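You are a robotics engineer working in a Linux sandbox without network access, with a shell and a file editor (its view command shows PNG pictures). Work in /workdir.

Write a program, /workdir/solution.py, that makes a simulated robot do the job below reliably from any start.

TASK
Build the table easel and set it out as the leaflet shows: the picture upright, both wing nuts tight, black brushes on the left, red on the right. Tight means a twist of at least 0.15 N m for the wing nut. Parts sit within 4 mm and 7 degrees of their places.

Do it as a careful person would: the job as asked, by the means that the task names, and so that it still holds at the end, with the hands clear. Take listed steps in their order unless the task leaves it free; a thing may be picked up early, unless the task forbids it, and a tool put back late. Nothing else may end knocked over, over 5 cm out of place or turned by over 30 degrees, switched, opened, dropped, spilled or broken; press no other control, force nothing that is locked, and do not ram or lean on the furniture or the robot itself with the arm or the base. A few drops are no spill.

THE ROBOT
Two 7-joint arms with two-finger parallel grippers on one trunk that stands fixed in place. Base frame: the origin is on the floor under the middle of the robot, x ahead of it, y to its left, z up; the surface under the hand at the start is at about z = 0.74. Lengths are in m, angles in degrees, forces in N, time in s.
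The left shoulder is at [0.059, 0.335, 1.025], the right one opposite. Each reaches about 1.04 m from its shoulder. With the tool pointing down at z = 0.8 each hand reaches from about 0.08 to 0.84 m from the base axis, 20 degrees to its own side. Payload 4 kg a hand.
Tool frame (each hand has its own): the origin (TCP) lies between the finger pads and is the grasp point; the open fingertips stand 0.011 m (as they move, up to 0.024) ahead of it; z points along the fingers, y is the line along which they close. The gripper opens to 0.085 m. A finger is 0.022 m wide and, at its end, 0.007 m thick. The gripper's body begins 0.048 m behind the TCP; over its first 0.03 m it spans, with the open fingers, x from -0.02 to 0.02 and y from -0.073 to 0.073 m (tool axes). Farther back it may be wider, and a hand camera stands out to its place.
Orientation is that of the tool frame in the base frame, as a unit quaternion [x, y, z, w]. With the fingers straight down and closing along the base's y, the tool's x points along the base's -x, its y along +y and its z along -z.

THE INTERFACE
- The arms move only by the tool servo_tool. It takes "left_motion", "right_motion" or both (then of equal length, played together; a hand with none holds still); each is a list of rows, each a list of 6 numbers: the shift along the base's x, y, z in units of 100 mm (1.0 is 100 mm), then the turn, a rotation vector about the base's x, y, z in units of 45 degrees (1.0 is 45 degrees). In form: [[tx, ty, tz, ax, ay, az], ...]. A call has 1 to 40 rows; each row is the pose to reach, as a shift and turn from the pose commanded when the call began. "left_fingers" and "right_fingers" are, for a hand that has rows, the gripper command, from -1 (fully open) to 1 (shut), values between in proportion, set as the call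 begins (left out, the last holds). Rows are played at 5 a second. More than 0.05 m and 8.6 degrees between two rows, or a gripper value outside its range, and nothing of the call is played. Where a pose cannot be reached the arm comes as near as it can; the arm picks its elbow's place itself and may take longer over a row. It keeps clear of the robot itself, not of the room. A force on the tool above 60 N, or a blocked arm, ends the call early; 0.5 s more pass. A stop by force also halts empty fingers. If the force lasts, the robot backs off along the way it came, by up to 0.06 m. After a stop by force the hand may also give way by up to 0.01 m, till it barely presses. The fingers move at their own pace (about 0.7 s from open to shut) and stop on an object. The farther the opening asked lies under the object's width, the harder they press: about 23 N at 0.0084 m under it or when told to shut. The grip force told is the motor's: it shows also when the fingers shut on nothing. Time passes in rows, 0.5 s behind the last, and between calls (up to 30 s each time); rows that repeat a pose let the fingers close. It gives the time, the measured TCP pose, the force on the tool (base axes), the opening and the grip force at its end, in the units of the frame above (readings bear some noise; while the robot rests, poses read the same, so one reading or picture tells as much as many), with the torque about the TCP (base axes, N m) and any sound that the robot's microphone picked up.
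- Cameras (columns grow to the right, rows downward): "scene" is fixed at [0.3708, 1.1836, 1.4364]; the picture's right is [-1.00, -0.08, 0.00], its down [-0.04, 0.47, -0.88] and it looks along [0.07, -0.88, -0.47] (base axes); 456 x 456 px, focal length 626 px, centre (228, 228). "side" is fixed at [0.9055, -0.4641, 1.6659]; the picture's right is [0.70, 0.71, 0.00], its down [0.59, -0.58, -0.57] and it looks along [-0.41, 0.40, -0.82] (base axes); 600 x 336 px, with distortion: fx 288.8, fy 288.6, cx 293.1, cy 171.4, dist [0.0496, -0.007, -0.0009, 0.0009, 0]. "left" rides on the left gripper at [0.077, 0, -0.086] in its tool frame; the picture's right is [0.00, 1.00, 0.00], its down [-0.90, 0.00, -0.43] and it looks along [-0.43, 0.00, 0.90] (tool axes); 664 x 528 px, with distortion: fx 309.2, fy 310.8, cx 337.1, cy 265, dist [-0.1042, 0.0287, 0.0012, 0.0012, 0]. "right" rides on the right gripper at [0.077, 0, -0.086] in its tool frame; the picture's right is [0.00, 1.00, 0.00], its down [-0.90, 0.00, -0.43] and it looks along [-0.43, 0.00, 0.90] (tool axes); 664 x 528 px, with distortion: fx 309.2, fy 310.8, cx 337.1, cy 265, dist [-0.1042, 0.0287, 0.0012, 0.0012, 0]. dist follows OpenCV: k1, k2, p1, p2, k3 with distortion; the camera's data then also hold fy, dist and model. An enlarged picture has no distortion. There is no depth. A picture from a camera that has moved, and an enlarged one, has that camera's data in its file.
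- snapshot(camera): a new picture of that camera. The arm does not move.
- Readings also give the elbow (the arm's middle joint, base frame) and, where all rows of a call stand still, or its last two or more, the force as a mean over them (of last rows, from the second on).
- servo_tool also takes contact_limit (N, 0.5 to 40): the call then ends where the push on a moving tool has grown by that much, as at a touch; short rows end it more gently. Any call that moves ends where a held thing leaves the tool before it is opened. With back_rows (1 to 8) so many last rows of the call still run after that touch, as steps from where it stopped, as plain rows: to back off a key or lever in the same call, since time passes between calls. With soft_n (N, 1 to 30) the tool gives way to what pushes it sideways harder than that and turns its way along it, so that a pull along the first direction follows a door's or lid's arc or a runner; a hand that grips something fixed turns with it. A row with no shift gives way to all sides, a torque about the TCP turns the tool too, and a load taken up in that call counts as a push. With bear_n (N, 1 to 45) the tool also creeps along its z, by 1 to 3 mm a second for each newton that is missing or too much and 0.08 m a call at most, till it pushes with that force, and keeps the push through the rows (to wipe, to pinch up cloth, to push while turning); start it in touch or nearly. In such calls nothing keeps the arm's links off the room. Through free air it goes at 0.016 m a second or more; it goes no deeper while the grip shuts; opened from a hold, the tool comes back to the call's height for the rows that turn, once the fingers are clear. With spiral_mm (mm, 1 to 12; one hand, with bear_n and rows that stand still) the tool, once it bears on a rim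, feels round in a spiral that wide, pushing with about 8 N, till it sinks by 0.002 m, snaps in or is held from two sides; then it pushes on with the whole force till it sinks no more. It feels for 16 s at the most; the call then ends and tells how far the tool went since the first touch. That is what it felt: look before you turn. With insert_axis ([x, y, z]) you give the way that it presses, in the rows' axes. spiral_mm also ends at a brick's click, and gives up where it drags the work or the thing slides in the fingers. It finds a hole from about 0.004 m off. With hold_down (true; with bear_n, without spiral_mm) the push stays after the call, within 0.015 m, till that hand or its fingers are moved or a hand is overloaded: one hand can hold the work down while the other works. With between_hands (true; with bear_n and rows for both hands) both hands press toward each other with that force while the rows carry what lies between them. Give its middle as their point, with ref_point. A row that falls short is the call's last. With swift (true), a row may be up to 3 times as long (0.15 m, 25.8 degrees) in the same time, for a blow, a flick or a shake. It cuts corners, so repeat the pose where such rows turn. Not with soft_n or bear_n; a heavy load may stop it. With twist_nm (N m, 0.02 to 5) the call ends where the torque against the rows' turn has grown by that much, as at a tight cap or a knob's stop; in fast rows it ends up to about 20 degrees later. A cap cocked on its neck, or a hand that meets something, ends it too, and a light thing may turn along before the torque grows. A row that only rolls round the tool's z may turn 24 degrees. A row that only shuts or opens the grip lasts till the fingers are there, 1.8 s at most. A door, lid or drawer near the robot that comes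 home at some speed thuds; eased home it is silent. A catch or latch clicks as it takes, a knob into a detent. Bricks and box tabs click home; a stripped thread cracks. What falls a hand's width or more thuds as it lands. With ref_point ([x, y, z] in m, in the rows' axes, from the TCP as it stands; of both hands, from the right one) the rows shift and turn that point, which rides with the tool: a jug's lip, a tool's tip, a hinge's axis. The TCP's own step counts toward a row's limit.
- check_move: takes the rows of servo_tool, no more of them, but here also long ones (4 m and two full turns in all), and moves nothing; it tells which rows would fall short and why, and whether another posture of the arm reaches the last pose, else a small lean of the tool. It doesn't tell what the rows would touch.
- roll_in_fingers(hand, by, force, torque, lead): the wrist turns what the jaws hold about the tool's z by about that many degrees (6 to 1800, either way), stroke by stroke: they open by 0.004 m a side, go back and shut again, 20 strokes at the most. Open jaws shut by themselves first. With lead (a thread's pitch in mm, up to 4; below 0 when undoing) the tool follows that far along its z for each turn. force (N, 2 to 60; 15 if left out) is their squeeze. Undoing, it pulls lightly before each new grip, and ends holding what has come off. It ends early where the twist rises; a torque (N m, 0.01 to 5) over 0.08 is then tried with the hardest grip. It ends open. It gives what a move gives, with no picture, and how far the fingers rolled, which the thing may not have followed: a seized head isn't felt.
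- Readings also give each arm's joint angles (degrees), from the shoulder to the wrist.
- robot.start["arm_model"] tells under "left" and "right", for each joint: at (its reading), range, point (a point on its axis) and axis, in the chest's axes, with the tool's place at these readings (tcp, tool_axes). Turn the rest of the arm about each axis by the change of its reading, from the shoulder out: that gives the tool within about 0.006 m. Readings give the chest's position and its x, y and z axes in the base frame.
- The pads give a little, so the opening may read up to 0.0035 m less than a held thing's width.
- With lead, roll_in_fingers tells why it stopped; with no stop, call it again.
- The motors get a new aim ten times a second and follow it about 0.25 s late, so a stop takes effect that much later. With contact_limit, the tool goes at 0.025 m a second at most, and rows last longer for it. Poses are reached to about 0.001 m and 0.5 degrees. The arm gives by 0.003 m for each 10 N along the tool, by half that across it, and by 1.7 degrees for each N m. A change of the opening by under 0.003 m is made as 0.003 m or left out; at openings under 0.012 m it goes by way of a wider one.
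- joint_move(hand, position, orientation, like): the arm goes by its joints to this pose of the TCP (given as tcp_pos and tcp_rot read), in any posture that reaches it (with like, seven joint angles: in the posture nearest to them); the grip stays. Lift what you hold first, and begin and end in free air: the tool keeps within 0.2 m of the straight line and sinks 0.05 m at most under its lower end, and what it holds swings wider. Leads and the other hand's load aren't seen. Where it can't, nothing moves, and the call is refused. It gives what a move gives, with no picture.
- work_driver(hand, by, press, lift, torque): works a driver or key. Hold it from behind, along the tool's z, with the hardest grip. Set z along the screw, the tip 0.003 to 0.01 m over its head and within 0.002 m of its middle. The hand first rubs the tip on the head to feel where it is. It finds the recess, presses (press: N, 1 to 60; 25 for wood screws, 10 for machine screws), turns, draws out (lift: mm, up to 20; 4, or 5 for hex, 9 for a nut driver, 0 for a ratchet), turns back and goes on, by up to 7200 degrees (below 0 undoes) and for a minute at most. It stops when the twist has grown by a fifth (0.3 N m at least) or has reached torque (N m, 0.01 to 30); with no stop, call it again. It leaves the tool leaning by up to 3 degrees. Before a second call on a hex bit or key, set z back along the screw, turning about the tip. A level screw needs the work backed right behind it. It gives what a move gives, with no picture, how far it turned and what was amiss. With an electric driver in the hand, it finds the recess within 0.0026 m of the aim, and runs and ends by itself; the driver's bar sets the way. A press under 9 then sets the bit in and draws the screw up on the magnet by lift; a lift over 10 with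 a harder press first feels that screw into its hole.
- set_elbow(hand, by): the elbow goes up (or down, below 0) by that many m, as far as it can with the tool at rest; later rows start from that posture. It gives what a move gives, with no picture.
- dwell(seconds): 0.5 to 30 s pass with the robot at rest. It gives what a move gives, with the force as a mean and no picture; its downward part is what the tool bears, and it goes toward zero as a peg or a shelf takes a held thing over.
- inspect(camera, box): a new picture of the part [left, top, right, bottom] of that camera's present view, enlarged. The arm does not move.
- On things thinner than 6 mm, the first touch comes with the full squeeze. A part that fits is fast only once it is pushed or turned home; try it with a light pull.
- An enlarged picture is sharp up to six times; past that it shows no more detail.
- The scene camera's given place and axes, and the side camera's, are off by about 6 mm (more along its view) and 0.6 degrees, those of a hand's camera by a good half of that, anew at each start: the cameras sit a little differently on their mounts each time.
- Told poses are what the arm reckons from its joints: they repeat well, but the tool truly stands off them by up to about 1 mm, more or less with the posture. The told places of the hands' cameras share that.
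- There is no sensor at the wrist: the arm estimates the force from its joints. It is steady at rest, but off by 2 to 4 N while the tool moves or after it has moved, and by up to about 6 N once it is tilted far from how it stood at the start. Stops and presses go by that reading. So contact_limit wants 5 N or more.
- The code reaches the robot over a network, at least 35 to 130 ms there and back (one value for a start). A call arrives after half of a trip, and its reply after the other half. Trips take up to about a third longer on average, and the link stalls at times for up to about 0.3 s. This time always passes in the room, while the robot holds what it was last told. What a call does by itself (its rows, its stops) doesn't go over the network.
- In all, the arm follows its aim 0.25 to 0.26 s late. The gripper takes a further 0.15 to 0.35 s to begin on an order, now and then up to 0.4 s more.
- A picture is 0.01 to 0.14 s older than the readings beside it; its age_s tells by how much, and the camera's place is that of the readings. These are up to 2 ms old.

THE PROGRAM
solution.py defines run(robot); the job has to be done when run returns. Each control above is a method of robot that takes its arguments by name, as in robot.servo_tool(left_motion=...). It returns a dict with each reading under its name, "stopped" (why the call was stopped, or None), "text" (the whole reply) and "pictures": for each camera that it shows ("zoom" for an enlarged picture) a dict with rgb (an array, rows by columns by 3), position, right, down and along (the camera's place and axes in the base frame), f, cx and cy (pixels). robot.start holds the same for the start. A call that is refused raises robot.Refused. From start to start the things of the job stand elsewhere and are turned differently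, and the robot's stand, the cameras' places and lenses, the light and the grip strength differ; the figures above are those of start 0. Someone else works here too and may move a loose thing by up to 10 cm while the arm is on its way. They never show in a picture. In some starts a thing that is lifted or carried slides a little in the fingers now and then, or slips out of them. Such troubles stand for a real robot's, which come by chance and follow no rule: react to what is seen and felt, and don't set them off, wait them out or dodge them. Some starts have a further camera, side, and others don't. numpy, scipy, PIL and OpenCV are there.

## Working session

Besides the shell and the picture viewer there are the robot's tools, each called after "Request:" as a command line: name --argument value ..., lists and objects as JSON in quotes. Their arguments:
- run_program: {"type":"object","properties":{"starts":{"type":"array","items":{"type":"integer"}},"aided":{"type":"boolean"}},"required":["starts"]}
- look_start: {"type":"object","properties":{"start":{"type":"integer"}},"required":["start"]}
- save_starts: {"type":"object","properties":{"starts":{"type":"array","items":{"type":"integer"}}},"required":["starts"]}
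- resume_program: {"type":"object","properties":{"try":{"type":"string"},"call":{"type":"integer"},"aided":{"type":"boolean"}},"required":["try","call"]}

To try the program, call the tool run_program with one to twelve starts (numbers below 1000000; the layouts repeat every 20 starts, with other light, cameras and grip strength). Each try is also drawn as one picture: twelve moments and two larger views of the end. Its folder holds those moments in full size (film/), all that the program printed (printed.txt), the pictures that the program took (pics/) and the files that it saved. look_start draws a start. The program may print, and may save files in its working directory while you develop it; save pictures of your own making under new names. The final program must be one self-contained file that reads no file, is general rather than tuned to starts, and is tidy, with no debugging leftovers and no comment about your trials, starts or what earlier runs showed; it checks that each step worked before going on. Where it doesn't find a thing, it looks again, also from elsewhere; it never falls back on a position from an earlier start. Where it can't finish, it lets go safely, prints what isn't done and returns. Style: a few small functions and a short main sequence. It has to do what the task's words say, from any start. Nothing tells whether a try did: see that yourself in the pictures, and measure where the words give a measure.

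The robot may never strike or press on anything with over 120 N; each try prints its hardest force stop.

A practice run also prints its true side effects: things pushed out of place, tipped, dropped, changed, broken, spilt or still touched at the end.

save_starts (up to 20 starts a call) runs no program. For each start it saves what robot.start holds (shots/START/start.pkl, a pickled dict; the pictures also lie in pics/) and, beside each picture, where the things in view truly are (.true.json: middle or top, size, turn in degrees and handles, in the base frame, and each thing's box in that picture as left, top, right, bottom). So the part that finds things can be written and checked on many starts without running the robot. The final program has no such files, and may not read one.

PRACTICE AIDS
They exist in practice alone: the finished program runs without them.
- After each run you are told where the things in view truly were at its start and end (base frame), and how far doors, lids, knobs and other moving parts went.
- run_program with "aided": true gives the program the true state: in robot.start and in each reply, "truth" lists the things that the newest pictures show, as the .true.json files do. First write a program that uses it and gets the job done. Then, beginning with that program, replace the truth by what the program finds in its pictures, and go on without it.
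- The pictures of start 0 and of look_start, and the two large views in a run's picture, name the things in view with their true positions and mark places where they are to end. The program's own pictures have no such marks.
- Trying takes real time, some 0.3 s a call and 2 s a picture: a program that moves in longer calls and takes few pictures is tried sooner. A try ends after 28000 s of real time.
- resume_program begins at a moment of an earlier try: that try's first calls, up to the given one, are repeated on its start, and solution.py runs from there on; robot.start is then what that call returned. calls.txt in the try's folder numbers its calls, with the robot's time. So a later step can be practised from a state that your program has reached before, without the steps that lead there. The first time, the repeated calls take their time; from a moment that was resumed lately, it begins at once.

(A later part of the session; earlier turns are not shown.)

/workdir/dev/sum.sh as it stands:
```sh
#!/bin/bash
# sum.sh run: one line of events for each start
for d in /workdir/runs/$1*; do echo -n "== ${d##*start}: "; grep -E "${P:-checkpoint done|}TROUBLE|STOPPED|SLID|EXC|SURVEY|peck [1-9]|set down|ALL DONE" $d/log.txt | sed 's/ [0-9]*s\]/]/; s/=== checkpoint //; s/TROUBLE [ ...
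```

Request:
run_program --starts '[61,62,66,68,72,73,74,75,76,77,78,79]'

```text
start 61: the program ran to its end; ended at 1976 s after 1282 calls; force stops 0; side effects: none; picture: runs/035_start61/film.png
truly, at the start (base frame, m): easel base middle [0.499, 0.053, 0.77], turned -84.0 degrees; easel upright middle [0.585, 0.43, 0.859], turned -86.0 degrees; ledge peg middle [0.438, -0.167, 0.761], turned -91.0 degrees; steel washer middle [0.433, -0.267, 0.756], turned -91.0 degrees; blue water pot middle [0.492, -0.468, 0.761], turned 73.0 degrees; easel upright middle [0.593, 0.31, 0.859], turned -86.0 degrees; ledge peg middle [0.438, -0.217, 0.761], turned -91.0 degrees; steel washer middle [0.433, -0.317, 0.756], turned -91.0 degrees; blue water pot middle [0.687, -0.4, 0.761], turned -116.0 degrees; easel ledge middle [0.481, 0.362, 0.757], turned -86.0 degrees; painted landscape block middle [0.536, 0.366, 0.798], turned -86.0 degrees; easel clamp bar middle [0.771, 0.382, 0.747], turned 99.0 degrees; easel head rail middle [0.353, 0.353, 0.758], turned -86.0 degrees; four well china palette middle [0.495, -0.242, 0.754], turned -91.0 degrees; black mop paintbrush middle [0.612, -0.168, 0.83], turned -91.0 degrees; black mop paintbrush middle [0.611, -0.268, 0.83], turned -91.0 degrees
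truly, at the end (base frame, m): easel base middle [0.502, 0.052, 0.77], turned -83.0 degrees; easel upright middle [0.584, 0.002, 0.875], turned -83.0 degrees; ledge peg middle [0.552, 0.118, 0.815], turned -99.0 degrees; steel washer middle [0.606, 0.005, 0.976], turned -113.0 degrees; blue water pot middle [0.455, -0.067, 0.781], turned 80.0 degrees; easel upright middle [0.569, 0.12, 0.875], turned -83.0 degrees; ledge peg middle [0.567, 0.0, 0.815], turned -89.0 degrees; steel washer middle [0.591, 0.123, 0.976], turned -113.0 degrees; blue water pot middle [0.427, 0.155, 0.781], turned -124.0 degrees; easel ledge middle [0.561, 0.059, 0.834], turned -83.0 degrees; painted landscape block middle [0.565, 0.058, 0.891], turned -83.0 degrees; easel clamp bar middle [0.585, 0.062, 0.944], turned -83.0 degrees; easel head rail middle [0.598, 0.064, 0.97], turned -83.0 degrees; four well china palette middle [0.439, 0.044, 0.768], turned -83.0 degrees; black mop paintbrush middle [0.557, 0.188, 0.844], turned -83.0 degrees; black mop paintbrush middle [0.504, 0.181, 0.844], turned -53.0 degrees
all done
[1282 1976s] real 2.93e+03 cpu 205

start 62: the program ran to its end; ended at 916 s after 581 calls; force stops 0; side effects: none; picture: runs/035_start62/film.png
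truly, at the start (base frame, m): easel base middle [0.61, -0.09, 0.77], turned -89.0 degrees; easel upright middle [0.695, 0.259, 0.859], turned -91.0 degrees; ledge peg middle [0.534, -0.315, 0.761], turned -90.0 degrees; steel washer middle [0.53, -0.415, 0.756], turned -90.0 degrees; blue water pot middle [0.794, -0.44, 0.761], turned 78.0 degrees; easel upright middle [0.693, 0.139, 0.859], turned -91.0 degrees; ledge peg middle [0.534, -0.365, 0.761], turned -90.0 degrees; steel washer middle [0.53, -0.465, 0.756], turned -90.0 degrees; blue water pot middle [0.412, -0.382, 0.761], turned -49.0 degrees; easel ledge middle [0.586, 0.201, 0.757], turned -91.0 degrees; painted landscape block middle [0.641, 0.2, 0.798], turned -91.0 degrees; easel clamp bar middle [0.521, 0.202, 0.758], turned -91.0 degrees; easel head rail middle [0.458, 0.203, 0.758], turned -91.0 degrees; four well china palette middle [0.591, -0.39, 0.754], turned -90.0 degrees; black mop paintbrush middle [0.708, -0.315, 0.83], turned -90.0 degrees; black mop paintbrush middle [0.708, -0.415, 0.83], turned -90.0 degrees
truly, at the end (base frame, m): easel base middle [0.618, -0.095, 0.77], turned -86.0 degrees; easel upright middle [0.697, -0.149, 0.875], turned -86.0 degrees; ledge peg middle [0.68, -0.151, 0.815], turned -91.0 degrees; steel washer middle [0.719, -0.148, 0.976], turned -115.0 degrees; blue water pot middle [0.794, -0.44, 0.761], turned 78.0 degrees; easel upright middle [0.688, -0.03, 0.875], turned -86.0 degrees; ledge peg middle [0.671, -0.031, 0.815], turned -95.0 degrees; steel washer middle [0.71, -0.028, 0.976], turned -93.0 degrees; blue water pot middle [0.412, -0.382, 0.761], turned -49.0 degrees; easel ledge middle [0.677, -0.091, 0.833], turned -86.0 degrees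; painted landscape block middle [0.681, -0.09, 0.891], turned -86.0 degrees; easel clamp bar middle [0.701, -0.089, 0.944], turned -86.0 degrees; easel head rail middle [0.714, -0.087, 0.97], turned -86.0 degrees; four well china palette middle [0.591, -0.39, 0.754], turned -90.0 degrees; black mop paintbrush middle [0.708, -0.315, 0.83], turned -90.0 degrees; black mop paintbrush middle [0.708, -0.415, 0.83], turned -90.0 degrees
Stopped: the nut is out of reach ['nut']
[581 916s] real 1.21e+03 cpu 93.5

start 66: the program ran to its end; ended at 1001 s after 533 calls; force stops 0; side effects: none; picture: runs/035_start66/film.png
truly, at the start (base frame, m): easel base middle [0.515, -0.038, 0.77], turned -82.0 degrees; easel upright middle [0.595, 0.343, 0.859], turned -90.0 degrees; ledge peg middle [0.434, -0.265, 0.761], turned -90.0 degrees; steel washer middle [0.43, -0.365, 0.756], turned -90.0 degrees; blue water pot middle [0.504, -0.518, 0.761], turned 138.0 degrees; easel upright middle [0.595, 0.223, 0.859], turned -90.0 degrees; ledge peg middle [0.434, -0.315, 0.761], turned -90.0 degrees; steel washer middle [0.43, -0.415, 0.756], turned -90.0 degrees; blue water pot middle [0.692, -0.444, 0.761], turned -175.0 degrees; easel ledge middle [0.487, 0.283, 0.757], turned -90.0 degrees; painted landscape block middle [0.542, 0.283, 0.798], turned -90.0 degrees; easel clamp bar middle [0.647, 0.289, 0.752], turned -95.0 degrees; easel head rail middle [0.359, 0.284, 0.758], turned -90.0 degrees; four well china palette middle [0.491, -0.34, 0.754], turned -90.0 degrees; black mop paintbrush middle [0.608, -0.265, 0.83], turned -90.0 degrees; black mop paintbrush middle [0.608, -0.365, 0.83], turned -90.0 degrees
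truly, at the end (base frame, m): easel base middle [0.524, -0.038, 0.77], turned -81.0 degrees; easel upright middle [0.607, -0.086, 0.875], turned -81.0 degrees; ledge peg middle [0.572, 0.03, 0.816], turned -81.0 degrees; steel washer middle [0.43, -0.365, 0.756], turned -90.0 degrees; blue water pot middle [0.504, -0.518, 0.761], turned 138.0 degrees; easel upright middle [0.589, 0.032, 0.875], turned -81.0 degrees; ledge peg middle [0.59, -0.089, 0.816], turned -91.0 degrees; steel washer middle [0.43, -0.415, 0.756], turned -90.0 degrees; blue water pot middle [0.692, -0.444, 0.761], turned -175.0 degrees; easel ledge middle [0.582, -0.03, 0.834], turned -81.0 degrees; painted landscape block middle [0.587, -0.032, 0.891], turned -81.0 degrees; easel clamp bar middle [0.641, 0.288, 0.752], turned -89.0 degrees; easel head rail middle [0.359, 0.284, 0.758], turned -90.0 degrees; four well china palette middle [0.491, -0.34, 0.754], turned -90.0 degrees; black mop paintbrush middle [0.608, -0.265, 0.83], turned -90.0 degrees; black mop paintbrush middle [0.608, -0.365, 0.83], turned -90.0 degrees
Stopped: the clamp bar is not where it was ['clamp bar']
[533 1001s] real 1.47e+03 cpu 307

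start 68: the program ran to its end; ended at 1941 s after 1250 calls; force stops 0; side effects: none; picture: runs/035_start68/film.png
truly, at the start (base frame, m): easel base middle [0.465, 0.117, 0.77], turned -96.0 degrees; easel upright middle [0.537, 0.486, 0.859], turned -90.0 degrees; ledge peg middle [0.384, -0.115, 0.761], turned -90.0 degrees; steel washer middle [0.38, -0.215, 0.756], turned -90.0 degrees; blue water pot middle [0.282, -0.007, 0.761], turned -87.0 degrees; easel upright middle [0.537, 0.366, 0.859], turned -90.0 degrees; ledge peg middle [0.384, -0.165, 0.761], turned -90.0 degrees; steel washer middle [0.38, -0.265, 0.756], turned -90.0 degrees; blue water pot middle [0.301, -0.386, 0.761], turned 60.0 degrees; easel ledge middle [0.429, 0.425, 0.757], turned -90.0 degrees; painted landscape block middle [0.484, 0.425, 0.798], turned -90.0 degrees; easel clamp bar middle [0.364, 0.425, 0.758], turned -90.0 degrees; easel head rail middle [0.301, 0.425, 0.758], turned -90.0 degrees; four well china palette middle [0.441, -0.19, 0.754], turned -90.0 degrees; black mop paintbrush middle [0.558, -0.115, 0.83], turned -90.0 degrees; black mop paintbrush middle [0.558, -0.215, 0.83], turned -90.0 degrees
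truly, at the end (base frame, m): easel base middle [0.465, 0.116, 0.77], turned -96.0 degrees; easel upright middle [0.533, 0.05, 0.875], turned -96.0 degrees; ledge peg middle [0.528, 0.17, 0.815], turned -112.0 degrees; steel washer middle [0.555, 0.047, 0.976], turned -119.0 degrees; blue water pot middle [0.415, 0.233, 0.781], turned -78.0 degrees; easel upright middle [0.545, 0.168, 0.875], turned -96.0 degrees; ledge peg middle [0.516, 0.051, 0.815], turned -106.0 degrees; steel washer middle [0.567, 0.166, 0.976], turned -101.0 degrees; blue water pot middle [0.392, 0.011, 0.781], turned 40.0 degrees; easel ledge middle [0.524, 0.111, 0.833], turned -96.0 degrees; painted landscape block middle [0.527, 0.11, 0.891], turned -96.0 degrees; easel clamp bar middle [0.547, 0.108, 0.944], turned -96.0 degrees; easel head rail middle [0.56, 0.107, 0.97], turned -96.0 degrees; four well china palette middle [0.401, 0.123, 0.768], turned -96.0 degrees; black mop paintbrush middle [0.549, 0.236, 0.844], turned -96.0 degrees; black mop paintbrush middle [0.495, 0.242, 0.844], turned -66.0 degrees
Stopped: the picture has shifted under the clamp bar ['picture']
[1250 1941s] real 3.13e+03 cpu 329

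start 72: the program ran to its end; ended at 2513 s after 1525 calls; force stops 0; side effects: none; picture: runs/035_start72/film.png
truly, at the start (base frame, m): easel base middle [0.382, -0.093, 0.77], turned -94.0 degrees; easel upright middle [0.504, 0.261, 0.859], turned -89.0 degrees; ledge peg middle [0.317, -0.314, 0.761], turned -92.0 degrees; steel washer middle [0.31, -0.413, 0.756], turned -92.0 degrees; blue water pot middle [0.599, -0.435, 0.761], turned 174.0 degrees; easel upright middle [0.507, 0.141, 0.859], turned -89.0 degrees; ledge peg middle [0.316, -0.364, 0.761], turned -92.0 degrees; steel washer middle [0.309, -0.463, 0.756], turned -92.0 degrees; blue water pot middle [0.699, -0.085, 0.761], turned -24.0 degrees; easel ledge middle [0.398, 0.198, 0.757], turned -89.0 degrees; painted landscape block middle [0.453, 0.2, 0.798], turned -89.0 degrees; easel clamp bar middle [0.333, 0.197, 0.758], turned -89.0 degrees; easel head rail middle [0.27, 0.196, 0.758], turned -89.0 degrees; four well china palette middle [0.372, -0.39, 0.754], turned -92.0 degrees; black mop paintbrush middle [0.491, -0.319, 0.83], turned -92.0 degrees; black mop paintbrush middle [0.488, -0.419, 0.83], turned -92.0 degrees
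truly, at the end (base frame, m): easel base middle [0.384, -0.092, 0.77], turned -95.0 degrees; easel upright middle [0.453, -0.158, 0.875], turned -95.0 degrees; ledge peg middle [0.447, -0.038, 0.815], turned -95.0 degrees; steel washer middle [0.486, -0.042, 0.976], turned -89.0 degrees; blue water pot middle [0.333, 0.025, 0.781], turned -172.0 degrees; easel upright middle [0.464, -0.04, 0.875], turned -95.0 degrees; ledge peg middle [0.436, -0.157, 0.815], turned -91.0 degrees; steel washer middle [0.475, -0.161, 0.976], turned -90.0 degrees; blue water pot middle [0.312, -0.198, 0.781], turned -74.0 degrees; easel ledge middle [0.443, -0.098, 0.833], turned -95.0 degrees; painted landscape block middle [0.446, -0.099, 0.891], turned -95.0 degrees; easel clamp bar middle [0.466, -0.1, 0.944], turned -95.0 degrees; easel head rail middle [0.479, -0.101, 0.97], turned -95.0 degrees; four well china palette middle [0.32, -0.087, 0.768], turned -95.0 degrees; black mop paintbrush middle [0.467, 0.029, 0.844], turned -95.0 degrees; black mop paintbrush middle [0.413, 0.034, 0.844], turned 12.0 degrees
all done
[1525 2513s] real 3.72e+03 cpu 413

start 73: the program ran to its end; ended at 2444 s after 1471 calls; force stops 0; side effects: none; picture: runs/035_start73/film.png
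truly, at the start (base frame, m): easel base middle [0.414, -0.043, 0.77], turned -83.0 degrees; easel upright middle [0.494, 0.32, 0.859], turned -88.0 degrees; ledge peg middle [0.334, -0.265, 0.761], turned -90.0 degrees; steel washer middle [0.33, -0.365, 0.756], turned -90.0 degrees; blue water pot middle [0.473, -0.479, 0.761], turned 178.0 degrees; easel upright middle [0.498, 0.2, 0.859], turned -88.0 degrees; ledge peg middle [0.334, -0.315, 0.761], turned -90.0 degrees; steel washer middle [0.33, -0.415, 0.756], turned -90.0 degrees; blue water pot middle [0.696, -0.538, 0.761], turned -19.0 degrees; easel ledge middle [0.388, 0.257, 0.757], turned -88.0 degrees; painted landscape block middle [0.443, 0.258, 0.798], turned -88.0 degrees; easel clamp bar middle [0.323, 0.255, 0.758], turned -88.0 degrees; easel head rail middle [0.26, 0.252, 0.758], turned -88.0 degrees; four well china palette middle [0.391, -0.34, 0.754], turned -90.0 degrees; black mop paintbrush middle [0.508, -0.265, 0.83], turned -90.0 degrees; black mop paintbrush middle [0.508, -0.365, 0.83], turned -90.0 degrees
truly, at the end (base frame, m): easel base middle [0.417, -0.041, 0.77], turned -84.0 degrees; easel upright middle [0.497, -0.093, 0.875], turned -84.0 degrees; ledge peg middle [0.469, 0.024, 0.815], turned -84.0 degrees; steel washer middle [0.519, -0.092, 0.976], turned -115.0 degrees; blue water pot middle [0.345, 0.064, 0.781], turned 50.0 degrees; easel upright middle [0.486, 0.025, 0.875], turned -84.0 degrees; ledge peg middle [0.48, -0.095, 0.815], turned -82.0 degrees; steel washer middle [0.508, 0.027, 0.976], turned -108.0 degrees; blue water pot middle [0.366, -0.16, 0.781], turned -131.0 degrees; easel ledge middle [0.476, -0.036, 0.833], turned -84.0 degrees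; painted landscape block middle [0.48, -0.038, 0.891], turned -84.0 degrees; easel clamp bar middle [0.5, -0.033, 0.944], turned -84.0 degrees; easel head rail middle [0.513, -0.032, 0.97], turned -84.0 degrees; four well china palette middle [0.353, -0.047, 0.768], turned -84.0 degrees; black mop paintbrush middle [0.476, 0.092, 0.844], turned -79.0 degrees; black mop paintbrush middle [0.423, 0.087, 0.844], turned 6.0 degrees
all done
[1471 2444s] real 3.73e+03 cpu 542

start 74: the program ran to its end; ended at 2086 s after 1284 calls; force stops 0; side effects: none; picture: runs/035_start74/film.png
truly, at the start (base frame, m): easel base middle [0.471, 0.124, 0.77], turned -90.0 degrees; easel upright middle [0.557, 0.476, 0.859], turned -94.0 degrees; ledge peg middle [0.384, -0.115, 0.761], turned -90.0 degrees; steel washer middle [0.38, -0.215, 0.756], turned -90.0 degrees; blue water pot middle [0.297, 0.047, 0.761], turned -109.0 degrees; easel upright middle [0.548, 0.357, 0.859], turned -94.0 degrees; ledge peg middle [0.384, -0.165, 0.761], turned -90.0 degrees; steel washer middle [0.38, -0.265, 0.756], turned -90.0 degrees; blue water pot middle [0.557, -0.354, 0.761], turned 128.0 degrees; easel ledge middle [0.445, 0.425, 0.757], turned -94.0 degrees; painted landscape block middle [0.5, 0.421, 0.798], turned -94.0 degrees; easel clamp bar middle [0.38, 0.43, 0.758], turned -94.0 degrees; easel head rail middle [0.317, 0.435, 0.758], turned -94.0 degrees; four well china palette middle [0.441, -0.19, 0.754], turned -90.0 degrees; black mop paintbrush middle [0.558, -0.115, 0.83], turned -90.0 degrees; black mop paintbrush middle [0.558, -0.215, 0.83], turned -90.0 degrees
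truly, at the end (base frame, m): easel base middle [0.473, 0.123, 0.77], turned -89.0 degrees; easel upright middle [0.548, 0.064, 0.875], turned -89.0 degrees; ledge peg middle [0.53, 0.183, 0.815], turned -104.0 degrees; steel washer middle [0.569, 0.064, 0.976], turned -144.0 degrees; blue water pot middle [0.41, 0.235, 0.781], turned -123.0 degrees; easel upright middle [0.547, 0.184, 0.875], turned -89.0 degrees; ledge peg middle [0.531, 0.064, 0.815], turned -99.0 degrees; steel washer middle [0.569, 0.183, 0.976], turned -89.0 degrees; blue water pot middle [0.412, 0.011, 0.781], turned 114.0 degrees; easel ledge middle [0.532, 0.123, 0.833], turned -89.0 degrees; painted landscape block middle [0.535, 0.122, 0.891], turned -89.0 degrees; easel clamp bar middle [0.555, 0.124, 0.944], turned -89.0 degrees; easel head rail middle [0.567, 0.124, 0.97], turned -90.0 degrees; four well china palette middle [0.408, 0.123, 0.768], turned -90.0 degrees; black mop paintbrush middle [0.543, 0.252, 0.844], turned -91.0 degrees; black mop paintbrush middle [0.492, 0.253, 0.844], turned -59.0 degrees
all done
[1284 2086s] real 3.09e+03 cpu 254

start 75: the program ran to its end; ended at 2279 s after 1356 calls; force stops 0; side effects: none; picture: runs/035_start75/film.png
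truly, at the start (base frame, m): easel base middle [0.397, -0.035, 0.77], turned -92.0 degrees; easel upright middle [0.48, 0.346, 0.859], turned -88.0 degrees; ledge peg middle [0.334, -0.265, 0.761], turned -90.0 degrees; steel washer middle [0.33, -0.365, 0.756], turned -90.0 degrees; blue water pot middle [0.582, -0.292, 0.761], turned 74.0 degrees; easel upright middle [0.484, 0.226, 0.859], turned -88.0 degrees; ledge peg middle [0.334, -0.315, 0.761], turned -90.0 degrees; steel washer middle [0.33, -0.415, 0.756], turned -90.0 degrees; blue water pot middle [0.22, -0.509, 0.761], turned 130.0 degrees; easel ledge middle [0.374, 0.282, 0.757], turned -88.0 degrees; painted landscape block middle [0.429, 0.284, 0.798], turned -88.0 degrees; easel clamp bar middle [0.309, 0.28, 0.758], turned -88.0 degrees; easel head rail middle [0.246, 0.278, 0.758], turned -88.0 degrees; four well china palette middle [0.391, -0.34, 0.754], turned -90.0 degrees; black mop paintbrush middle [0.508, -0.265, 0.83], turned -90.0 degrees; black mop paintbrush middle [0.508, -0.365, 0.83], turned -90.0 degrees
truly, at the end (base frame, m): easel base middle [0.401, -0.033, 0.77], turned -93.0 degrees; easel upright middle [0.472, -0.097, 0.875], turned -93.0 degrees; ledge peg middle [0.462, 0.023, 0.815], turned -94.0 degrees; steel washer middle [0.494, -0.098, 0.976], turned -87.0 degrees; blue water pot middle [0.346, 0.083, 0.781], turned 88.0 degrees; easel upright middle [0.479, 0.022, 0.875], turned -93.0 degrees; ledge peg middle [0.455, -0.095, 0.815], turned -90.0 degrees; steel washer middle [0.501, 0.021, 0.976], turned -97.0 degrees; blue water pot middle [0.333, -0.141, 0.781], turned 112.0 degrees; easel ledge middle [0.46, -0.036, 0.833], turned -93.0 degrees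; painted landscape block middle [0.463, -0.041, 0.891], turned -93.0 degrees; easel clamp bar middle [0.484, -0.037, 0.944], turned -93.0 degrees; easel head rail middle [0.496, -0.039, 0.97], turned -94.0 degrees; four well china palette middle [0.338, -0.03, 0.768], turned -93.0 degrees; black mop paintbrush middle [0.48, 0.091, 0.844], turned -94.0 degrees; black mop paintbrush middle [0.426, 0.094, 0.844], turned -4.0 degrees
Stopped: the picture has shifted under the clamp bar ['picture']
[1356 2279s] real 3.57e+03 cpu 440

start 76: the program ran to its end; ended at 3332 s after 1266 calls; force stops 0; side effects: none; picture: runs/035_start76/film.png
truly, at the start (base frame, m): easel base middle [0.404, -0.035, 0.77], turned -83.0 degrees; easel upright middle [0.508, 0.32, 0.859], turned -90.0 degrees; ledge peg middle [0.334, -0.265, 0.761], turned -90.0 degrees; steel washer middle [0.33, -0.365, 0.756], turned -90.0 degrees; blue water pot middle [0.553, -0.504, 0.761], turned 86.0 degrees; easel upright middle [0.508, 0.2, 0.859], turned -90.0 degrees; ledge peg middle [0.334, -0.315, 0.761], turned -90.0 degrees; steel washer middle [0.33, -0.415, 0.756], turned -90.0 degrees; blue water pot middle [0.283, -0.361, 0.767], turned -100.0 degrees; easel ledge middle [0.4, 0.26, 0.757], turned -90.0 degrees; painted landscape block middle [0.455, 0.26, 0.798], turned -90.0 degrees; easel clamp bar middle [0.335, 0.26, 0.758], turned -90.0 degrees; easel head rail middle [0.272, 0.26, 0.758], turned -90.0 degrees; four well china palette middle [0.391, -0.34, 0.754], turned -90.0 degrees; black mop paintbrush middle [0.508, -0.265, 0.83], turned -90.0 degrees; black mop paintbrush middle [0.508, -0.365, 0.83], turned -90.0 degrees
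truly, at the end (base frame, m): easel base middle [0.405, -0.034, 0.77], turned -83.0 degrees; easel upright middle [0.473, 0.034, 0.875], turned 97.0 degrees; ledge peg middle [0.456, 0.032, 0.816], turned -83.0 degrees; steel washer middle [0.33, -0.365, 0.756], turned -90.0 degrees; blue water pot middle [0.553, -0.504, 0.761], turned 86.0 degrees; easel upright middle [0.486, -0.085, 0.875], turned -83.0 degrees; ledge peg middle [0.47, -0.087, 0.816], turned -80.0 degrees; steel washer middle [0.33, -0.415, 0.756], turned -90.0 degrees; blue water pot middle [0.283, -0.361, 0.767], turned -100.0 degrees; easel ledge middle [0.589, -0.009, 0.751], turned -90.0 degrees; painted landscape block middle [0.455, 0.26, 0.798], turned -90.0 degrees; easel clamp bar middle [0.335, 0.26, 0.758], turned -90.0 degrees; easel head rail middle [0.272, 0.26, 0.758], turned -90.0 degrees; four well china palette middle [0.391, -0.34, 0.754], turned -90.0 degrees; black mop paintbrush middle [0.508, -0.265, 0.83], turned -90.0 degrees; black mop paintbrush middle [0.508, -0.365, 0.83], turned -90.0 degrees
Stopped: the ledge is not where it was ['ledge']
[1266 3332s] real 5.38e+03 cpu 2.49e+03

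start 77: the program ran to its end; ended at 870 s after 470 calls; force stops 0; side effects: none; picture: runs/035_start77/film.png
truly, at the start (base frame, m): easel base middle [0.575, 0.006, 0.77], turned -90.0 degrees; easel upright middle [0.691, 0.365, 0.859], turned -88.0 degrees; ledge peg middle [0.534, -0.215, 0.761], turned -90.0 degrees; steel washer middle [0.53, -0.315, 0.756], turned -90.0 degrees; blue water pot middle [0.75, -0.1, 0.761], turned -166.0 degrees; easel upright middle [0.695, 0.245, 0.859], turned -88.0 degrees; ledge peg middle [0.534, -0.265, 0.761], turned -90.0 degrees; steel washer middle [0.53, -0.365, 0.756], turned -90.0 degrees; blue water pot middle [0.786, -0.334, 0.761], turned -146.0 degrees; easel ledge middle [0.585, 0.302, 0.757], turned -88.0 degrees; painted landscape block middle [0.64, 0.304, 0.798], turned -88.0 degrees; easel clamp bar middle [0.926, 0.293, 0.747], turned -74.0 degrees; easel head rail middle [0.457, 0.299, 0.758], turned -88.0 degrees; four well china palette middle [0.591, -0.29, 0.754], turned -90.0 degrees; black mop paintbrush middle [0.708, -0.215, 0.83], turned -90.0 degrees; black mop paintbrush middle [0.708, -0.315, 0.83], turned -90.0 degrees
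truly, at the end (base frame, m): easel base middle [0.578, 0.004, 0.77], turned -89.0 degrees; easel upright middle [0.654, -0.054, 0.875], turned -89.0 degrees; ledge peg middle [0.634, 0.065, 0.816], turned -95.0 degrees; steel washer middle [0.53, -0.315, 0.756], turned -90.0 degrees; blue water pot middle [0.75, -0.1, 0.761], turned -166.0 degrees; easel upright middle [0.651, 0.066, 0.875], turned -89.0 degrees; ledge peg middle [0.637, -0.055, 0.815], turned -94.0 degrees; steel washer middle [0.53, -0.365, 0.756], turned -90.0 degrees; blue water pot middle [0.786, -0.334, 0.761], turned -146.0 degrees; easel ledge middle [0.637, 0.005, 0.834], turned -89.0 degrees; painted landscape block middle [0.641, 0.006, 0.891], turned -89.0 degrees; easel clamp bar middle [0.953, 0.299, 0.747], turned -82.0 degrees; easel head rail middle [0.457, 0.299, 0.758], turned -88.0 degrees; four well china palette middle [0.591, -0.29, 0.754], turned -90.0 degrees; black mop paintbrush middle [0.708, -0.215, 0.83], turned -90.0 degrees; black mop paintbrush middle [0.708, -0.315, 0.83], turned -90.0 degrees
Stopped: the clamp bar is not where it was ['clamp bar']
[470 870s] real 1.17e+03 cpu 258

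start 78: the program ran to its end; ended at 2271 s after 1413 calls; force stops 0; side effects: none; picture: runs/035_start78/film.png
truly, at the start (base frame, m): easel base middle [0.566, -0.037, 0.77], turned -85.0 degrees; easel upright middle [0.646, 0.333, 0.859], turned -92.0 degrees; ledge peg middle [0.458, -0.27, 0.761], turned -90.0 degrees; steel washer middle [0.453, -0.37, 0.756], turned -90.0 degrees; blue water pot middle [0.77, -0.377, 0.761], turned -39.0 degrees; easel upright middle [0.643, 0.213, 0.859], turned -92.0 degrees; ledge peg middle [0.457, -0.32, 0.761], turned -90.0 degrees; steel washer middle [0.453, -0.42, 0.756], turned -90.0 degrees; blue water pot middle [0.719, -0.269, 0.761], turned 110.0 degrees; easel ledge middle [0.537, 0.276, 0.757], turned -92.0 degrees; painted landscape block middle [0.592, 0.275, 0.798], turned -92.0 degrees; easel clamp bar middle [0.472, 0.278, 0.758], turned -92.0 degrees; easel head rail middle [0.409, 0.28, 0.758], turned -92.0 degrees; four well china palette middle [0.514, -0.346, 0.754], turned -90.0 degrees; black mop paintbrush middle [0.632, -0.271, 0.83], turned -90.0 degrees; black mop paintbrush middle [0.631, -0.371, 0.83], turned -90.0 degrees
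truly, at the end (base frame, m): easel base middle [0.574, -0.038, 0.77], turned -83.0 degrees; easel upright middle [0.655, -0.089, 0.875], turned -84.0 degrees; ledge peg middle [0.625, 0.028, 0.815], turned -91.0 degrees; steel washer middle [0.663, 0.033, 0.976], turned 5.0 degrees; blue water pot middle [0.526, -0.156, 0.781], turned -32.0 degrees; easel upright middle [0.642, 0.03, 0.875], turned -83.0 degrees; ledge peg middle [0.638, -0.091, 0.815], turned -90.0 degrees; steel washer middle [0.677, -0.086, 0.976], turned -2.0 degrees; blue water pot middle [0.501, 0.067, 0.781], turned 102.0 degrees; easel ledge middle [0.633, -0.031, 0.833], turned -83.0 degrees; painted landscape block middle [0.636, -0.03, 0.891], turned -83.0 degrees; easel clamp bar middle [0.656, -0.029, 0.944], turned -83.0 degrees; easel head rail middle [0.669, -0.026, 0.97], turned -84.0 degrees; four well china palette middle [0.511, -0.045, 0.768], turned -83.0 degrees; black mop paintbrush middle [0.631, 0.098, 0.844], turned -83.0 degrees; black mop paintbrush middle [0.577, 0.091, 0.844], turned -83.0 degrees
all done
[1413 2271s] real 3.7e+03 cpu 399

start 79: the program ran to its end; ended at 2275 s after 1389 calls; force stops 0; side effects: none; picture: runs/035_start79/film.png
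truly, at the start (base frame, m): easel base middle [0.419, -0.047, 0.77], turned -84.0 degrees; easel upright middle [0.495, 0.335, 0.859], turned -86.0 degrees; ledge peg middle [0.334, -0.265, 0.761], turned -90.0 degrees; steel washer middle [0.33, -0.365, 0.756], turned -90.0 degrees; blue water pot middle [0.583, -0.424, 0.761], turned 115.0 degrees; easel upright middle [0.503, 0.216, 0.859], turned -86.0 degrees; ledge peg middle [0.334, -0.315, 0.761], turned -90.0 degrees; steel washer middle [0.33, -0.415, 0.756], turned -90.0 degrees; blue water pot middle [0.592, -0.272, 0.761], turned -24.0 degrees; easel ledge middle [0.391, 0.267, 0.757], turned -86.0 degrees; painted landscape block middle [0.446, 0.272, 0.798], turned -86.0 degrees; easel clamp bar middle [0.327, 0.263, 0.758], turned -86.0 degrees; easel head rail middle [0.264, 0.258, 0.758], turned -86.0 degrees; four well china palette middle [0.391, -0.34, 0.754], turned -90.0 degrees; black mop paintbrush middle [0.508, -0.265, 0.83], turned -90.0 degrees; black mop paintbrush middle [0.508, -0.365, 0.83], turned -90.0 degrees
truly, at the end (base frame, m): easel base middle [0.421, -0.046, 0.77], turned -85.0 degrees; easel upright middle [0.501, -0.098, 0.875], turned -85.0 degrees; ledge peg middle [0.473, 0.019, 0.815], turned -84.0 degrees; steel washer middle [0.523, -0.096, 0.976], turned -107.0 degrees; blue water pot middle [0.37, -0.163, 0.781], turned 116.0 degrees; easel upright middle [0.49, 0.021, 0.875], turned -85.0 degrees; ledge peg middle [0.484, -0.1, 0.815], turned -82.0 degrees; steel washer middle [0.512, 0.023, 0.976], turned -110.0 degrees; blue water pot middle [0.349, 0.059, 0.781], turned -18.0 degrees; easel ledge middle [0.48, -0.04, 0.833], turned -85.0 degrees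; painted landscape block middle [0.483, -0.04, 0.891], turned -85.0 degrees; easel clamp bar middle [0.504, -0.038, 0.944], turned -85.0 degrees; easel head rail middle [0.517, -0.036, 0.97], turned -85.0 degrees; four well china palette middle [0.358, -0.052, 0.768], turned -84.0 degrees; black mop paintbrush middle [0.48, 0.088, 0.844], turned -85.0 degrees; black mop paintbrush middle [0.426, 0.083, 0.844], turned 6.0 degrees
all done
[1389 2275s] real 3.8e+03 cpu 670
```

```bash
cd /workdir && W=1100 dev/sum.sh 035 | sed 's/[0-9]* done [a-z]*\( bar\| rail\)\?\(x[0-9]\)\?; //g'
```

```text
== 61: 149 peck; 443 SLID; 447 peck; 573 set down nut; 808 set down nut; 1281 ALL DONE

== 62: 137 SLIDx3; 161 peckx2; 449 T head rail LOST; 577 T nut is out of reachx44; 577 STOPPED the nut is out of reach

== 66: 117 peck; 157 peck; 445 T clamp bar LOSTx23; 529 STOPPED the clamp bar LOST

== 68: 533 set down nut; 767 set down nutx2; 1249 STOPPED the picture has shifted under the clamp bar

== 72: 497 peckx3; 576 T nut LOST; 606 set down nut; 835 SLIDx2; 843 T nut LOST; 881 set down nut; 1239 T brush LOST; 1307 SLID; 1309 T brush LOST; 1359 set down brush; 1524 ALL DONE

== 73: 539 peckx2; 552 T nut LOSTx2; 607 SLID; 613 set down nut; 616 T nut LOST; 645 set down nut; 879 set down nut; 1138 T pot LOSTx2; 1269 set down pot; 1470 ALL DONE

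== 74: 529 T nut LOST; 556 set down nut; 794 set down nut; 1280 ALL DONE

== 75: 539 set down nut; 787 SLID; 794 set down nut; 801 T nut LOSTx2; 857 set down nutx2; 1283 SLID; 1355 STOPPED the picture has shifted under the clamp bar

== 76: 140 T upright LOST; 210 set down upright; 213 T upright LOST; 265 set down upright; 268 T upright LOST; 306 set down upright; 314 T upright LOSTx2; 571 set down ledgex21; 886 T ledge LOST; 915 set down ledgex22; 1260 STOPPED the ledge LOST

== 77: 403 T clamp bar LOSTx23; 469 STOPPED the clamp bar LOST

== 78: 166 peck; 384 T clamp bar LOST; 564 SLID; 574 set down nut; 577 T nut LOST; 608 set down nut; 611 T nut LOST; 637 set down nut; 891 set down nut; 1113 T nut is not where it should be; 1409 ALL DONE

== 79: 541 T nut LOST; 572 set down nut; 807 T nut LOSTx2; 906 set down nut; 1300 SLID; 1388 ALL DONE
```

```bash
cd /workdir && for s in 61 66 68 73 75 78; do echo "== $s"; grep -E "picture" runs/035_start$s/log.txt | sed 's/ [0-9]*s\]/]/' | cut -c1-150; done
```

```text
== 61
[57] packed picture <-0.4 0.0 0.0|0.1 0.2 -0.0> 0.961
[376] plan picture 0.308 1 left <0.0 -0.0 109.3|127.3 127.3 -0.0> <-0.1 0.0 0.9|0.0 -9.0 0.0>
[379]   group picture 1 inf <-0.2 0.2 0.2|-0.1 -0.0 0.0> 1
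[385] held picture <-0.2 -0.0 -0.1|-0.0 -0.3 0.3> 0.918
[387] held picture <-0.0 0.0 0.2|0.0 0.3 0.3> 0.98
[389] === checkpoint hover picture
[393] held picture <-0.1 0.0 0.2|0.0 0.3 0.3> 0.98
[399] held picture <-0.1 0.0 0.0|0.0 0.3 0.4> 0.918
[403] seated picture <-0.4 -0.5 -0.3|-0.1 0.5 -0.7> 0.929
[403] === checkpoint done picture
[1281] seated2 picture <0.3 -1.2 0.3|0.1 0.0 0.0> 0.925
== 66
[44] packed picture <-0.1 -0.1 -0.0|0.0 0.1 0.1> 0.913
[354] plan picture 0.557 2 left <0.0 -0.0 109.3|127.3 127.3 -0.0> <-0.1 0.0 0.9|0.0 -9.0 0.0>
[357]   group picture 1 inf <-0.9 1.4 1.4|-0.3 -0.0 -0.0> 1
[364] held picture <-1.5 -0.1 0.7|-0.0 0.0 -0.0> 0.959
[366] held picture <-1.6 -0.2 0.6|-0.0 -0.2 0.0> 0.918
[368] === checkpoint hover picture
[372] held picture <2.4 -0.0 1.2|0.0 -0.3 -0.1> 0.857
[378] held picture <2.2 -0.0 1.2|0.0 -0.0 -0.0> 0.902
[382] seated picture <-1.4 -1.6 -0.1|0.1 0.9 -0.5> 0.861
[382] === checkpoint done picture
== 68
[42] packed picture <-0.6 -0.1 -0.0|0.0 0.4 0.2> 0.942
[351] plan picture 0.413 1 left <0.0 -0.0 109.3|127.3 127.3 -0.0> <-0.1 0.0 0.9|0.0 -9.0 0.0>
[354]   group picture 1 inf <-0.2 -0.0 -0.0|0.1 -0.0 -0.0> 1
[359] held picture <-0.2 0.1 0.9|0.0 -0.3 0.3> 0.936
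[361] held picture <0.1 0.0 0.8|0.0 -0.0 0.2> 0.915
[363] === checkpoint hover picture
[367] held picture <0.0 0.1 1.0|0.0 -0.2 0.1> 0.915
[373] held picture <0.0 0.0 0.8|0.0 -0.2 0.1> 0.915
[377] seated picture <-0.7 0.0 -0.6|0.1 0.6 -0.5> 0.979
[377] === checkpoint done picture
[1249] seated2 picture <1.5 -0.3 0.7|-0.1 0.0 1.2> 0.6
[1249] STOPPED the picture has shifted under the clamp bar
== 73
[51] packed picture <-0.3 0.1 -0.0|0.1 0.2 -0.0> 0.951
[371] plan picture 0.429 3 left <0.0 -0.0 109.3|127.3 127.3 -0.0> <-0.1 0.0 0.9|0.0 -9.0 0.0>
[374]   group picture 1 inf <-0.3 1.1 0.7|-0.2 -0.0 0.1> 1
[381] held picture <-0.3 0.1 0.3|0.0 -0.2 0.3> 0.933
[383] held picture <2.1 0.2 0.4|0.0 -0.4 0.2> 0.956
[385] === checkpoint hover picture
[389] held picture <2.1 0.2 0.6|0.0 -0.4 0.2> 0.933
[395] held picture <2.2 0.1 0.7|0.0 0.1 0.3> 0.979
[399] seated picture <-0.8 -1.2 -0.3|-0.6 0.6 -0.5> 0.91
[399] === checkpoint done picture
[1470] seated2 picture <0.3 -2.6 -0.1|0.1 -0.7 0.1> 0.892
== 75
[52] packed picture <-0.7 -0.1 -0.0|0.1 0.1 -0.1> 0.738
[362] plan picture 0.403 2 left <0.0 -0.0 109.3|127.3 127.3 -0.0> <-0.1 0.0 0.9|0.0 -9.0 0.0>
[365]   group picture 1 inf <-0.6 1.7 1.3|-0.3 -0.0 -0.0> 0.981
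[370] held picture <-1.4 0.1 0.2|0.0 -0.1 0.2> 0.872
[372] held picture <1.6 0.1 1.4|0.0 -0.3 0.1> 0.796
[374] === checkpoint hover picture
[378] held picture <1.7 0.1 1.3|0.0 -0.2 0.2> 0.878
[384] held picture <1.6 0.1 1.0|0.0 -0.4 0.2> 0.936
[388] seated picture <-0.8 -1.5 1.0|0.1 0.7 0.2> 0.812
[388] === checkpoint done picture
[1355] seated2 picture <-0.5 -4.0 -0.2|-0.2 0.2 0.1> 0.884
[1355] STOPPED the picture has shifted under the clamp bar
== 78
[51] packed picture <-0.5 -0.1 -0.0|0.0 0.3 0.1> 0.942
[353] plan picture 0.596 2 left <-0.0 4.4 111.3|119.3 119.3 -15.7> <-0.1 0.0 0.9|0.0 -9.0 0.0>
[356]   group picture 1 inf <-0.3 0.6 0.2|0.0 0.0 -0.1> 0.967
[363] held picture <-0.3 -0.0 0.5|0.2 -0.2 0.1> 0.956
[365] held picture <-0.4 -0.0 0.4|0.2 -0.2 0.1> 0.945
[367] === checkpoint hover picture
[371] held picture <-0.4 0.0 0.4|0.2 -0.2 0.1> 0.945
[377] held picture <-0.2 0.1 0.0|0.1 0.1 0.2> 0.956
[381] seated picture <-0.4 -0.0 -0.7|-0.1 0.6 -0.2> 0.89
[381] === checkpoint done picture
[1409] seated2 picture <0.4 1.3 -0.4|-0.0 -0.1 0.0> 0.983
```

```bash
cd /workdir && cat dev/show.py dev/tools.py; ls runs/035_start75 runs/035_start75/pics | head -20
```

```text
# show.py run cols zoom kind[:i]|all n1 n2 ... : views with the model overlay, cropped about a part
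exec(open('/workdir/dev/tools.py').read())
D=load_run(sys.argv[1]); cols=int(sys.argv[2]); size=int(sys.argv[3]); what=sys.argv[4]; ims=[]
for a in sys.argv[5:]:
    plain=a.endswith('p'); n=int(a.rstrip('p'))
    v=view_at(D,n); later=[l for l in D['looks'] if l['n']>n]
    b=bench_at(D,v.state); k=1
    if what!='all':
        kind,i,half=(what.split(':')+['0','40'])[:3] if what.count(':')<2 else what.split(':')
        p=b.all(kind)[int(i)]; c=v.project(corners_of(p.boxes).mean(0)[None])[0]; r=float(half)*MM*v.focal[0]/np.linalg.norm(corners_of(p.boxes).mean(0)-place_of(v.pose))
        k=size/(2*r)
    else: k=size/v.size[0]
    k=min(k,8)
    im=cv2.resize(np.ascontiguousarray(v.rgb[:,:,::-1]),None,fx=k,fy=k,interpolation=cv2.INTER_CUBIC)
    if not plain:
      for p in b.parts:
        P,T=v.contour(p.shape,p.pose,b.screens(p))
        for u,w in v.project(carry(p.pose,P)): cv2.circle(im,(int(round(((u+.5)*k-.5)*16)),int(round(((w+.5)*k-.5)*16))),14,(255,0,255),-1,cv2.LINE_AA,4)
    if what!='all': im=cv2.getRectSubPix(im,(size,size),tuple(map(float,c*k)))
    cv2.putText(im,str(n),(4,14),0,.5,(0,255,255),1); ims.append(im)
sheet(ims,cols)
import sys, pickle, glob, os
for f in sorted(glob.glob('/workdir/dev/[a-z]_*.py')):
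    exec(compile(open(f).read(),f,'exec'))
exec(open('/workdir/dev/devtail.py').read())
np.set_printoptions(precision=2, suppress=True, linewidth=200)
def draw(view, items, k=1, img=None):
    im = cv2.resize(np.ascontiguousarray(view.rgb[:,:,::-1]),None,fx=k,fy=k,interpolation=cv2.INTER_CUBIC) if img is None else img
    for shape,pose in items:
        P,T=view.contour(shape,pose)
        for u,v in view.project(carry(pose,P)):
            cv2.circle(im,(int(round(((u+.5)*k-.5)*16)),int(round(((v+.5)*k-.5)*16))),16,(255,0,255),-1,cv2.LINE_AA,4)
    return im
def sheet(ims, cols, w=None, out='/tmp/a.png'):
    if w: ims=[cv2.resize(i,(w,int(i.shape[0]*w/i.shape[1])),interpolation=cv2.INTER_AREA) for i in ims]
    w=max(i.shape[1] for i in ims); h=max(i.shape[0] for i in ims); rows=(len(ims)+cols-1)//cols
    M=np.zeros((rows*h,cols*w,3),np.uint8)
    for i,im in enumerate(ims): M[(i//cols)*h:(i//cols)*h+im.shape[0],(i%cols)*w:(i%cols)*w+im.shape[1]]=im
    cv2.imwrite(out,M)
def ortho(view, frame, xr, yr, res):
    xs=np.arange(xr[1],xr[0],-res); ys=np.arange(yr[1],yr[0],-res)
    G=np.stack(np.meshgrid(xs,ys,indexing='ij'),-1); G=np.concatenate([G,np.zeros_like(G[...,:1])],-1)*MM
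    im=np.ascontiguousarray(view.sample(view.rgb,view.project(carry(frame,G)))[:,:,::-1])
    for x in np.arange(np.ceil(xr[0]/20)*20,xr[1],20):
        r=min(im.shape[0]-1,int((xr[1]-x)/res)); im[r,::4]=(255,255,0); cv2.putText(im,f'{x:.0f}',(0,r),0,.35,(255,0,0))
    for y in np.arange(np.ceil(yr[0]/20)*20,yr[1],20):
        c=min(im.shape[1]-1,int((yr[1]-y)/res)); im[::4,c]=(255,255,0); cv2.putText(im,f'{y:.0f}',(c,10),0,.35,(255,0,0))
    return im
def fit_dims(views, build, par, free, mounts=(), reaches=(5,4,3,2,1.5,1,1,.7,.7), per_view=0.0, quiet=False):
    """build(par)->[(shape,pose)]; free names; mounts: arrays adjusted in place; per_view: sigma mm of own camera offsets"""
    par=dict(par); base=[v.mount for v in views]; own=np.zeros((len(views),6))
    m0=[m.copy() for m in mounts]
    def setx(x):
        p=dict(par); p.update(zip(free,x[:len(free)])); k=len(free)
        for m in mounts: m[:]=x[k:k+6]; k+=6
        for i,v in enumerate(views): v.mount=base[i]+(x[k+6*i:k+6*i+6] if per_view else 0)
        return p
    x=np.r_[[par[k] for k in free],*mounts,own.ravel() if per_view else []]
    w0=np.r_[[1/20]*len(free),*[[1/4]*3+[1/.5]*3]*len(mounts),([1/per_view]*3+[1/(per_view*.15)]*3)*len(views) if per_view else []]
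    x0=x.copy()
    for reach in reaches:
        items=build(setx(x)); M=[]
        for vi,v in enumerate(views):
            for ii,(s,T) in enumerate(items):
                P,D=v.contour(s,T,np.concatenate([NO_BOXES]+[T2@s2.boxes for jj,(s2,T2) in enumerate(items) if jj!=ii])); A=s.contour(carry(inv(T),place_of(v.pose)))[0]; idx=np.array([np.abs(A-p_).sum(1).argmin() for p_ in P],int)
                if len(P)==0: continue
                px,n,sc=v.trace(T,P,D); off,st=v.find_edges(px,n,np.maximum(reach*sc,2))
                ok=st>0.05
                M.append((vi,ii,idx[ok],(px+n*off[:,None])[ok],n[ok],sc[ok]))
        def res(x,items=None,only=None,r0=None):
            p=setx(x); items=items or build(p); out=[]
            for j,(vi,ii,idx,q,n,sc) in enumerate(M):
                if only is not None and vi!=only: out.append(r0[j]); continue
                s,T=items[ii]; v=views[vi]
                P=s.contour(carry(inv(T),place_of(v.pose)))[0][idx]
                out.append(((v.project(carry(T,P))-q)*n).sum(1)/sc)
            return out
        R0=res(x); r=np.concatenate(R0); nf=len(free); nm=nf+6*len(mounts)
        J=np.stack([(np.concatenate(res(x+1e-3*np.eye(len(x))[k],None if k<nf else items,(k-nm)//6 if k>=nm else None,R0))-r)/1e-3 for k in range(len(x))],1)
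        d=np.zeros(len(x))
        for it in range(12):
            e=r+J@d; c=max(reach*(0.6 if it<4 else .25),.2); w=1/(1+(e/c)**2)**2/0.3**2
            d=np.linalg.solve(J.T@(J*w[:,None])+np.diag(w0**2),-J.T@(w*r)-w0**2*(x-x0))
        x=x+d
    p=setx(x); e=r+J@d
    if not quiet:
        print('n',len(e),'inl',np.mean(abs(e)<.3).round(2),'med',np.median(abs(e)).round(3)); print({k:round(float(p[k]),2) for k in free}); print(*mounts)
    fit_dims.own=x[nm:].reshape(-1,6)
    for i,v in enumerate(views): v.mount=base[i]
    return p
def tool_of(rd,s):
    T=shift(*rd[s+'_tcp_pos']); T[:3,:3]=Rotation.from_quat(rd[s+'_tcp_rot']).as_matrix(); return T
import json
CAMT=shift(.077,0,-.086)@turn([-19.93,-19.93,88.4])
def from_run(run,n,mount):
    j=json.load(open(f'/workdir/runs/{run}/pics/{n}.json')); j['rgb']=cv2.imread(f'/workdir/runs/{run}/pics/{n}.png')[:,:,::-1]
    return View(j,mount)
def hit(v,px,frame):
    o=carry(inv(frame),place_of(v.pose)); d=v.rays(px)@frame[:3,:3]
    return (o+d*(-o[2]/d[:,2:]))*1000

def draw_boxes(view,boxes,im,k=1,col=(0,255,0)):
    C=corners_of(boxes).reshape(-1,8,3)
    for c in C:
        for a in range(8):
            for b in (1,2,4):
                if a&b: continue
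                P=np.linspace(c[a],c[a|b],8)
                if carry(inv(view.pose),P)[:,2].min()<0.01: continue
                cv2.polylines(im,[((view.project(P)+.5)*k).astype(np.int32)],False,col,1,cv2.LINE_AA)
    return im
import types
def load_run(run):
    d=(glob.glob(f'/workdir/runs/{run}') or sorted(glob.glob(f'/workdir/runs/{run}*')))[0]; D=pickle.load(open(d+'/dev.pkl','rb')); D['dir']=d
    return D
def bench_at(D,st):
    b=Bench(types.SimpleNamespace(start=D['start'])); restore(b,st)
    for s,h in b.hands.items():
        h.opening=st['hands'][s]['opening']; h.joints=st['hands'][s]['joints']; h.told=h.pose@inv(h.bias)
    return b
def view_at(D,n,mount=None):
    l=[l for l in D['looks'] if l['n']==n][0]
    f=sorted(glob.glob(D['dir']+'/pics/*.png'),key=lambda f:int(f.split('/')[-1].split('_')[0]))[-len(D['looks']):][[l['n'] for l in D['looks']].index(n)]; j=json.load(open(f[:-3]+'json')); j['rgb']=cv2.imread(f)[:,:,::-1]
    v=View(j,l['state']['hands'][l['side']]['mount'] if mount is None else mount,l['screens']); v.side=l['side']; v.n=n; v.state=l['state']
    return v
def views_of(D):
    st=D['states'][max(D['states'])] if D['states'] else D['looks'][-1]['state']
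    return [view_at(D,l['n'],st['hands'][l['side']]['mount']) for l in D['looks']]
runs/035_start75:
calls.txt
dev.pkl
film
film.png
log.txt
pics
printed.txt
solution.py

runs/035_start75/pics:
000_left.json
000_left.png
000_right.json
000_right.png
000_scene.json
000_scene.png
000_side.json
000_side.png
019_right.json
```

```bash
cd /workdir && python3 dev/show.py 035_start75 3 500 all 365 370p 372p 378 384p 388
```

```text
(no output)
```

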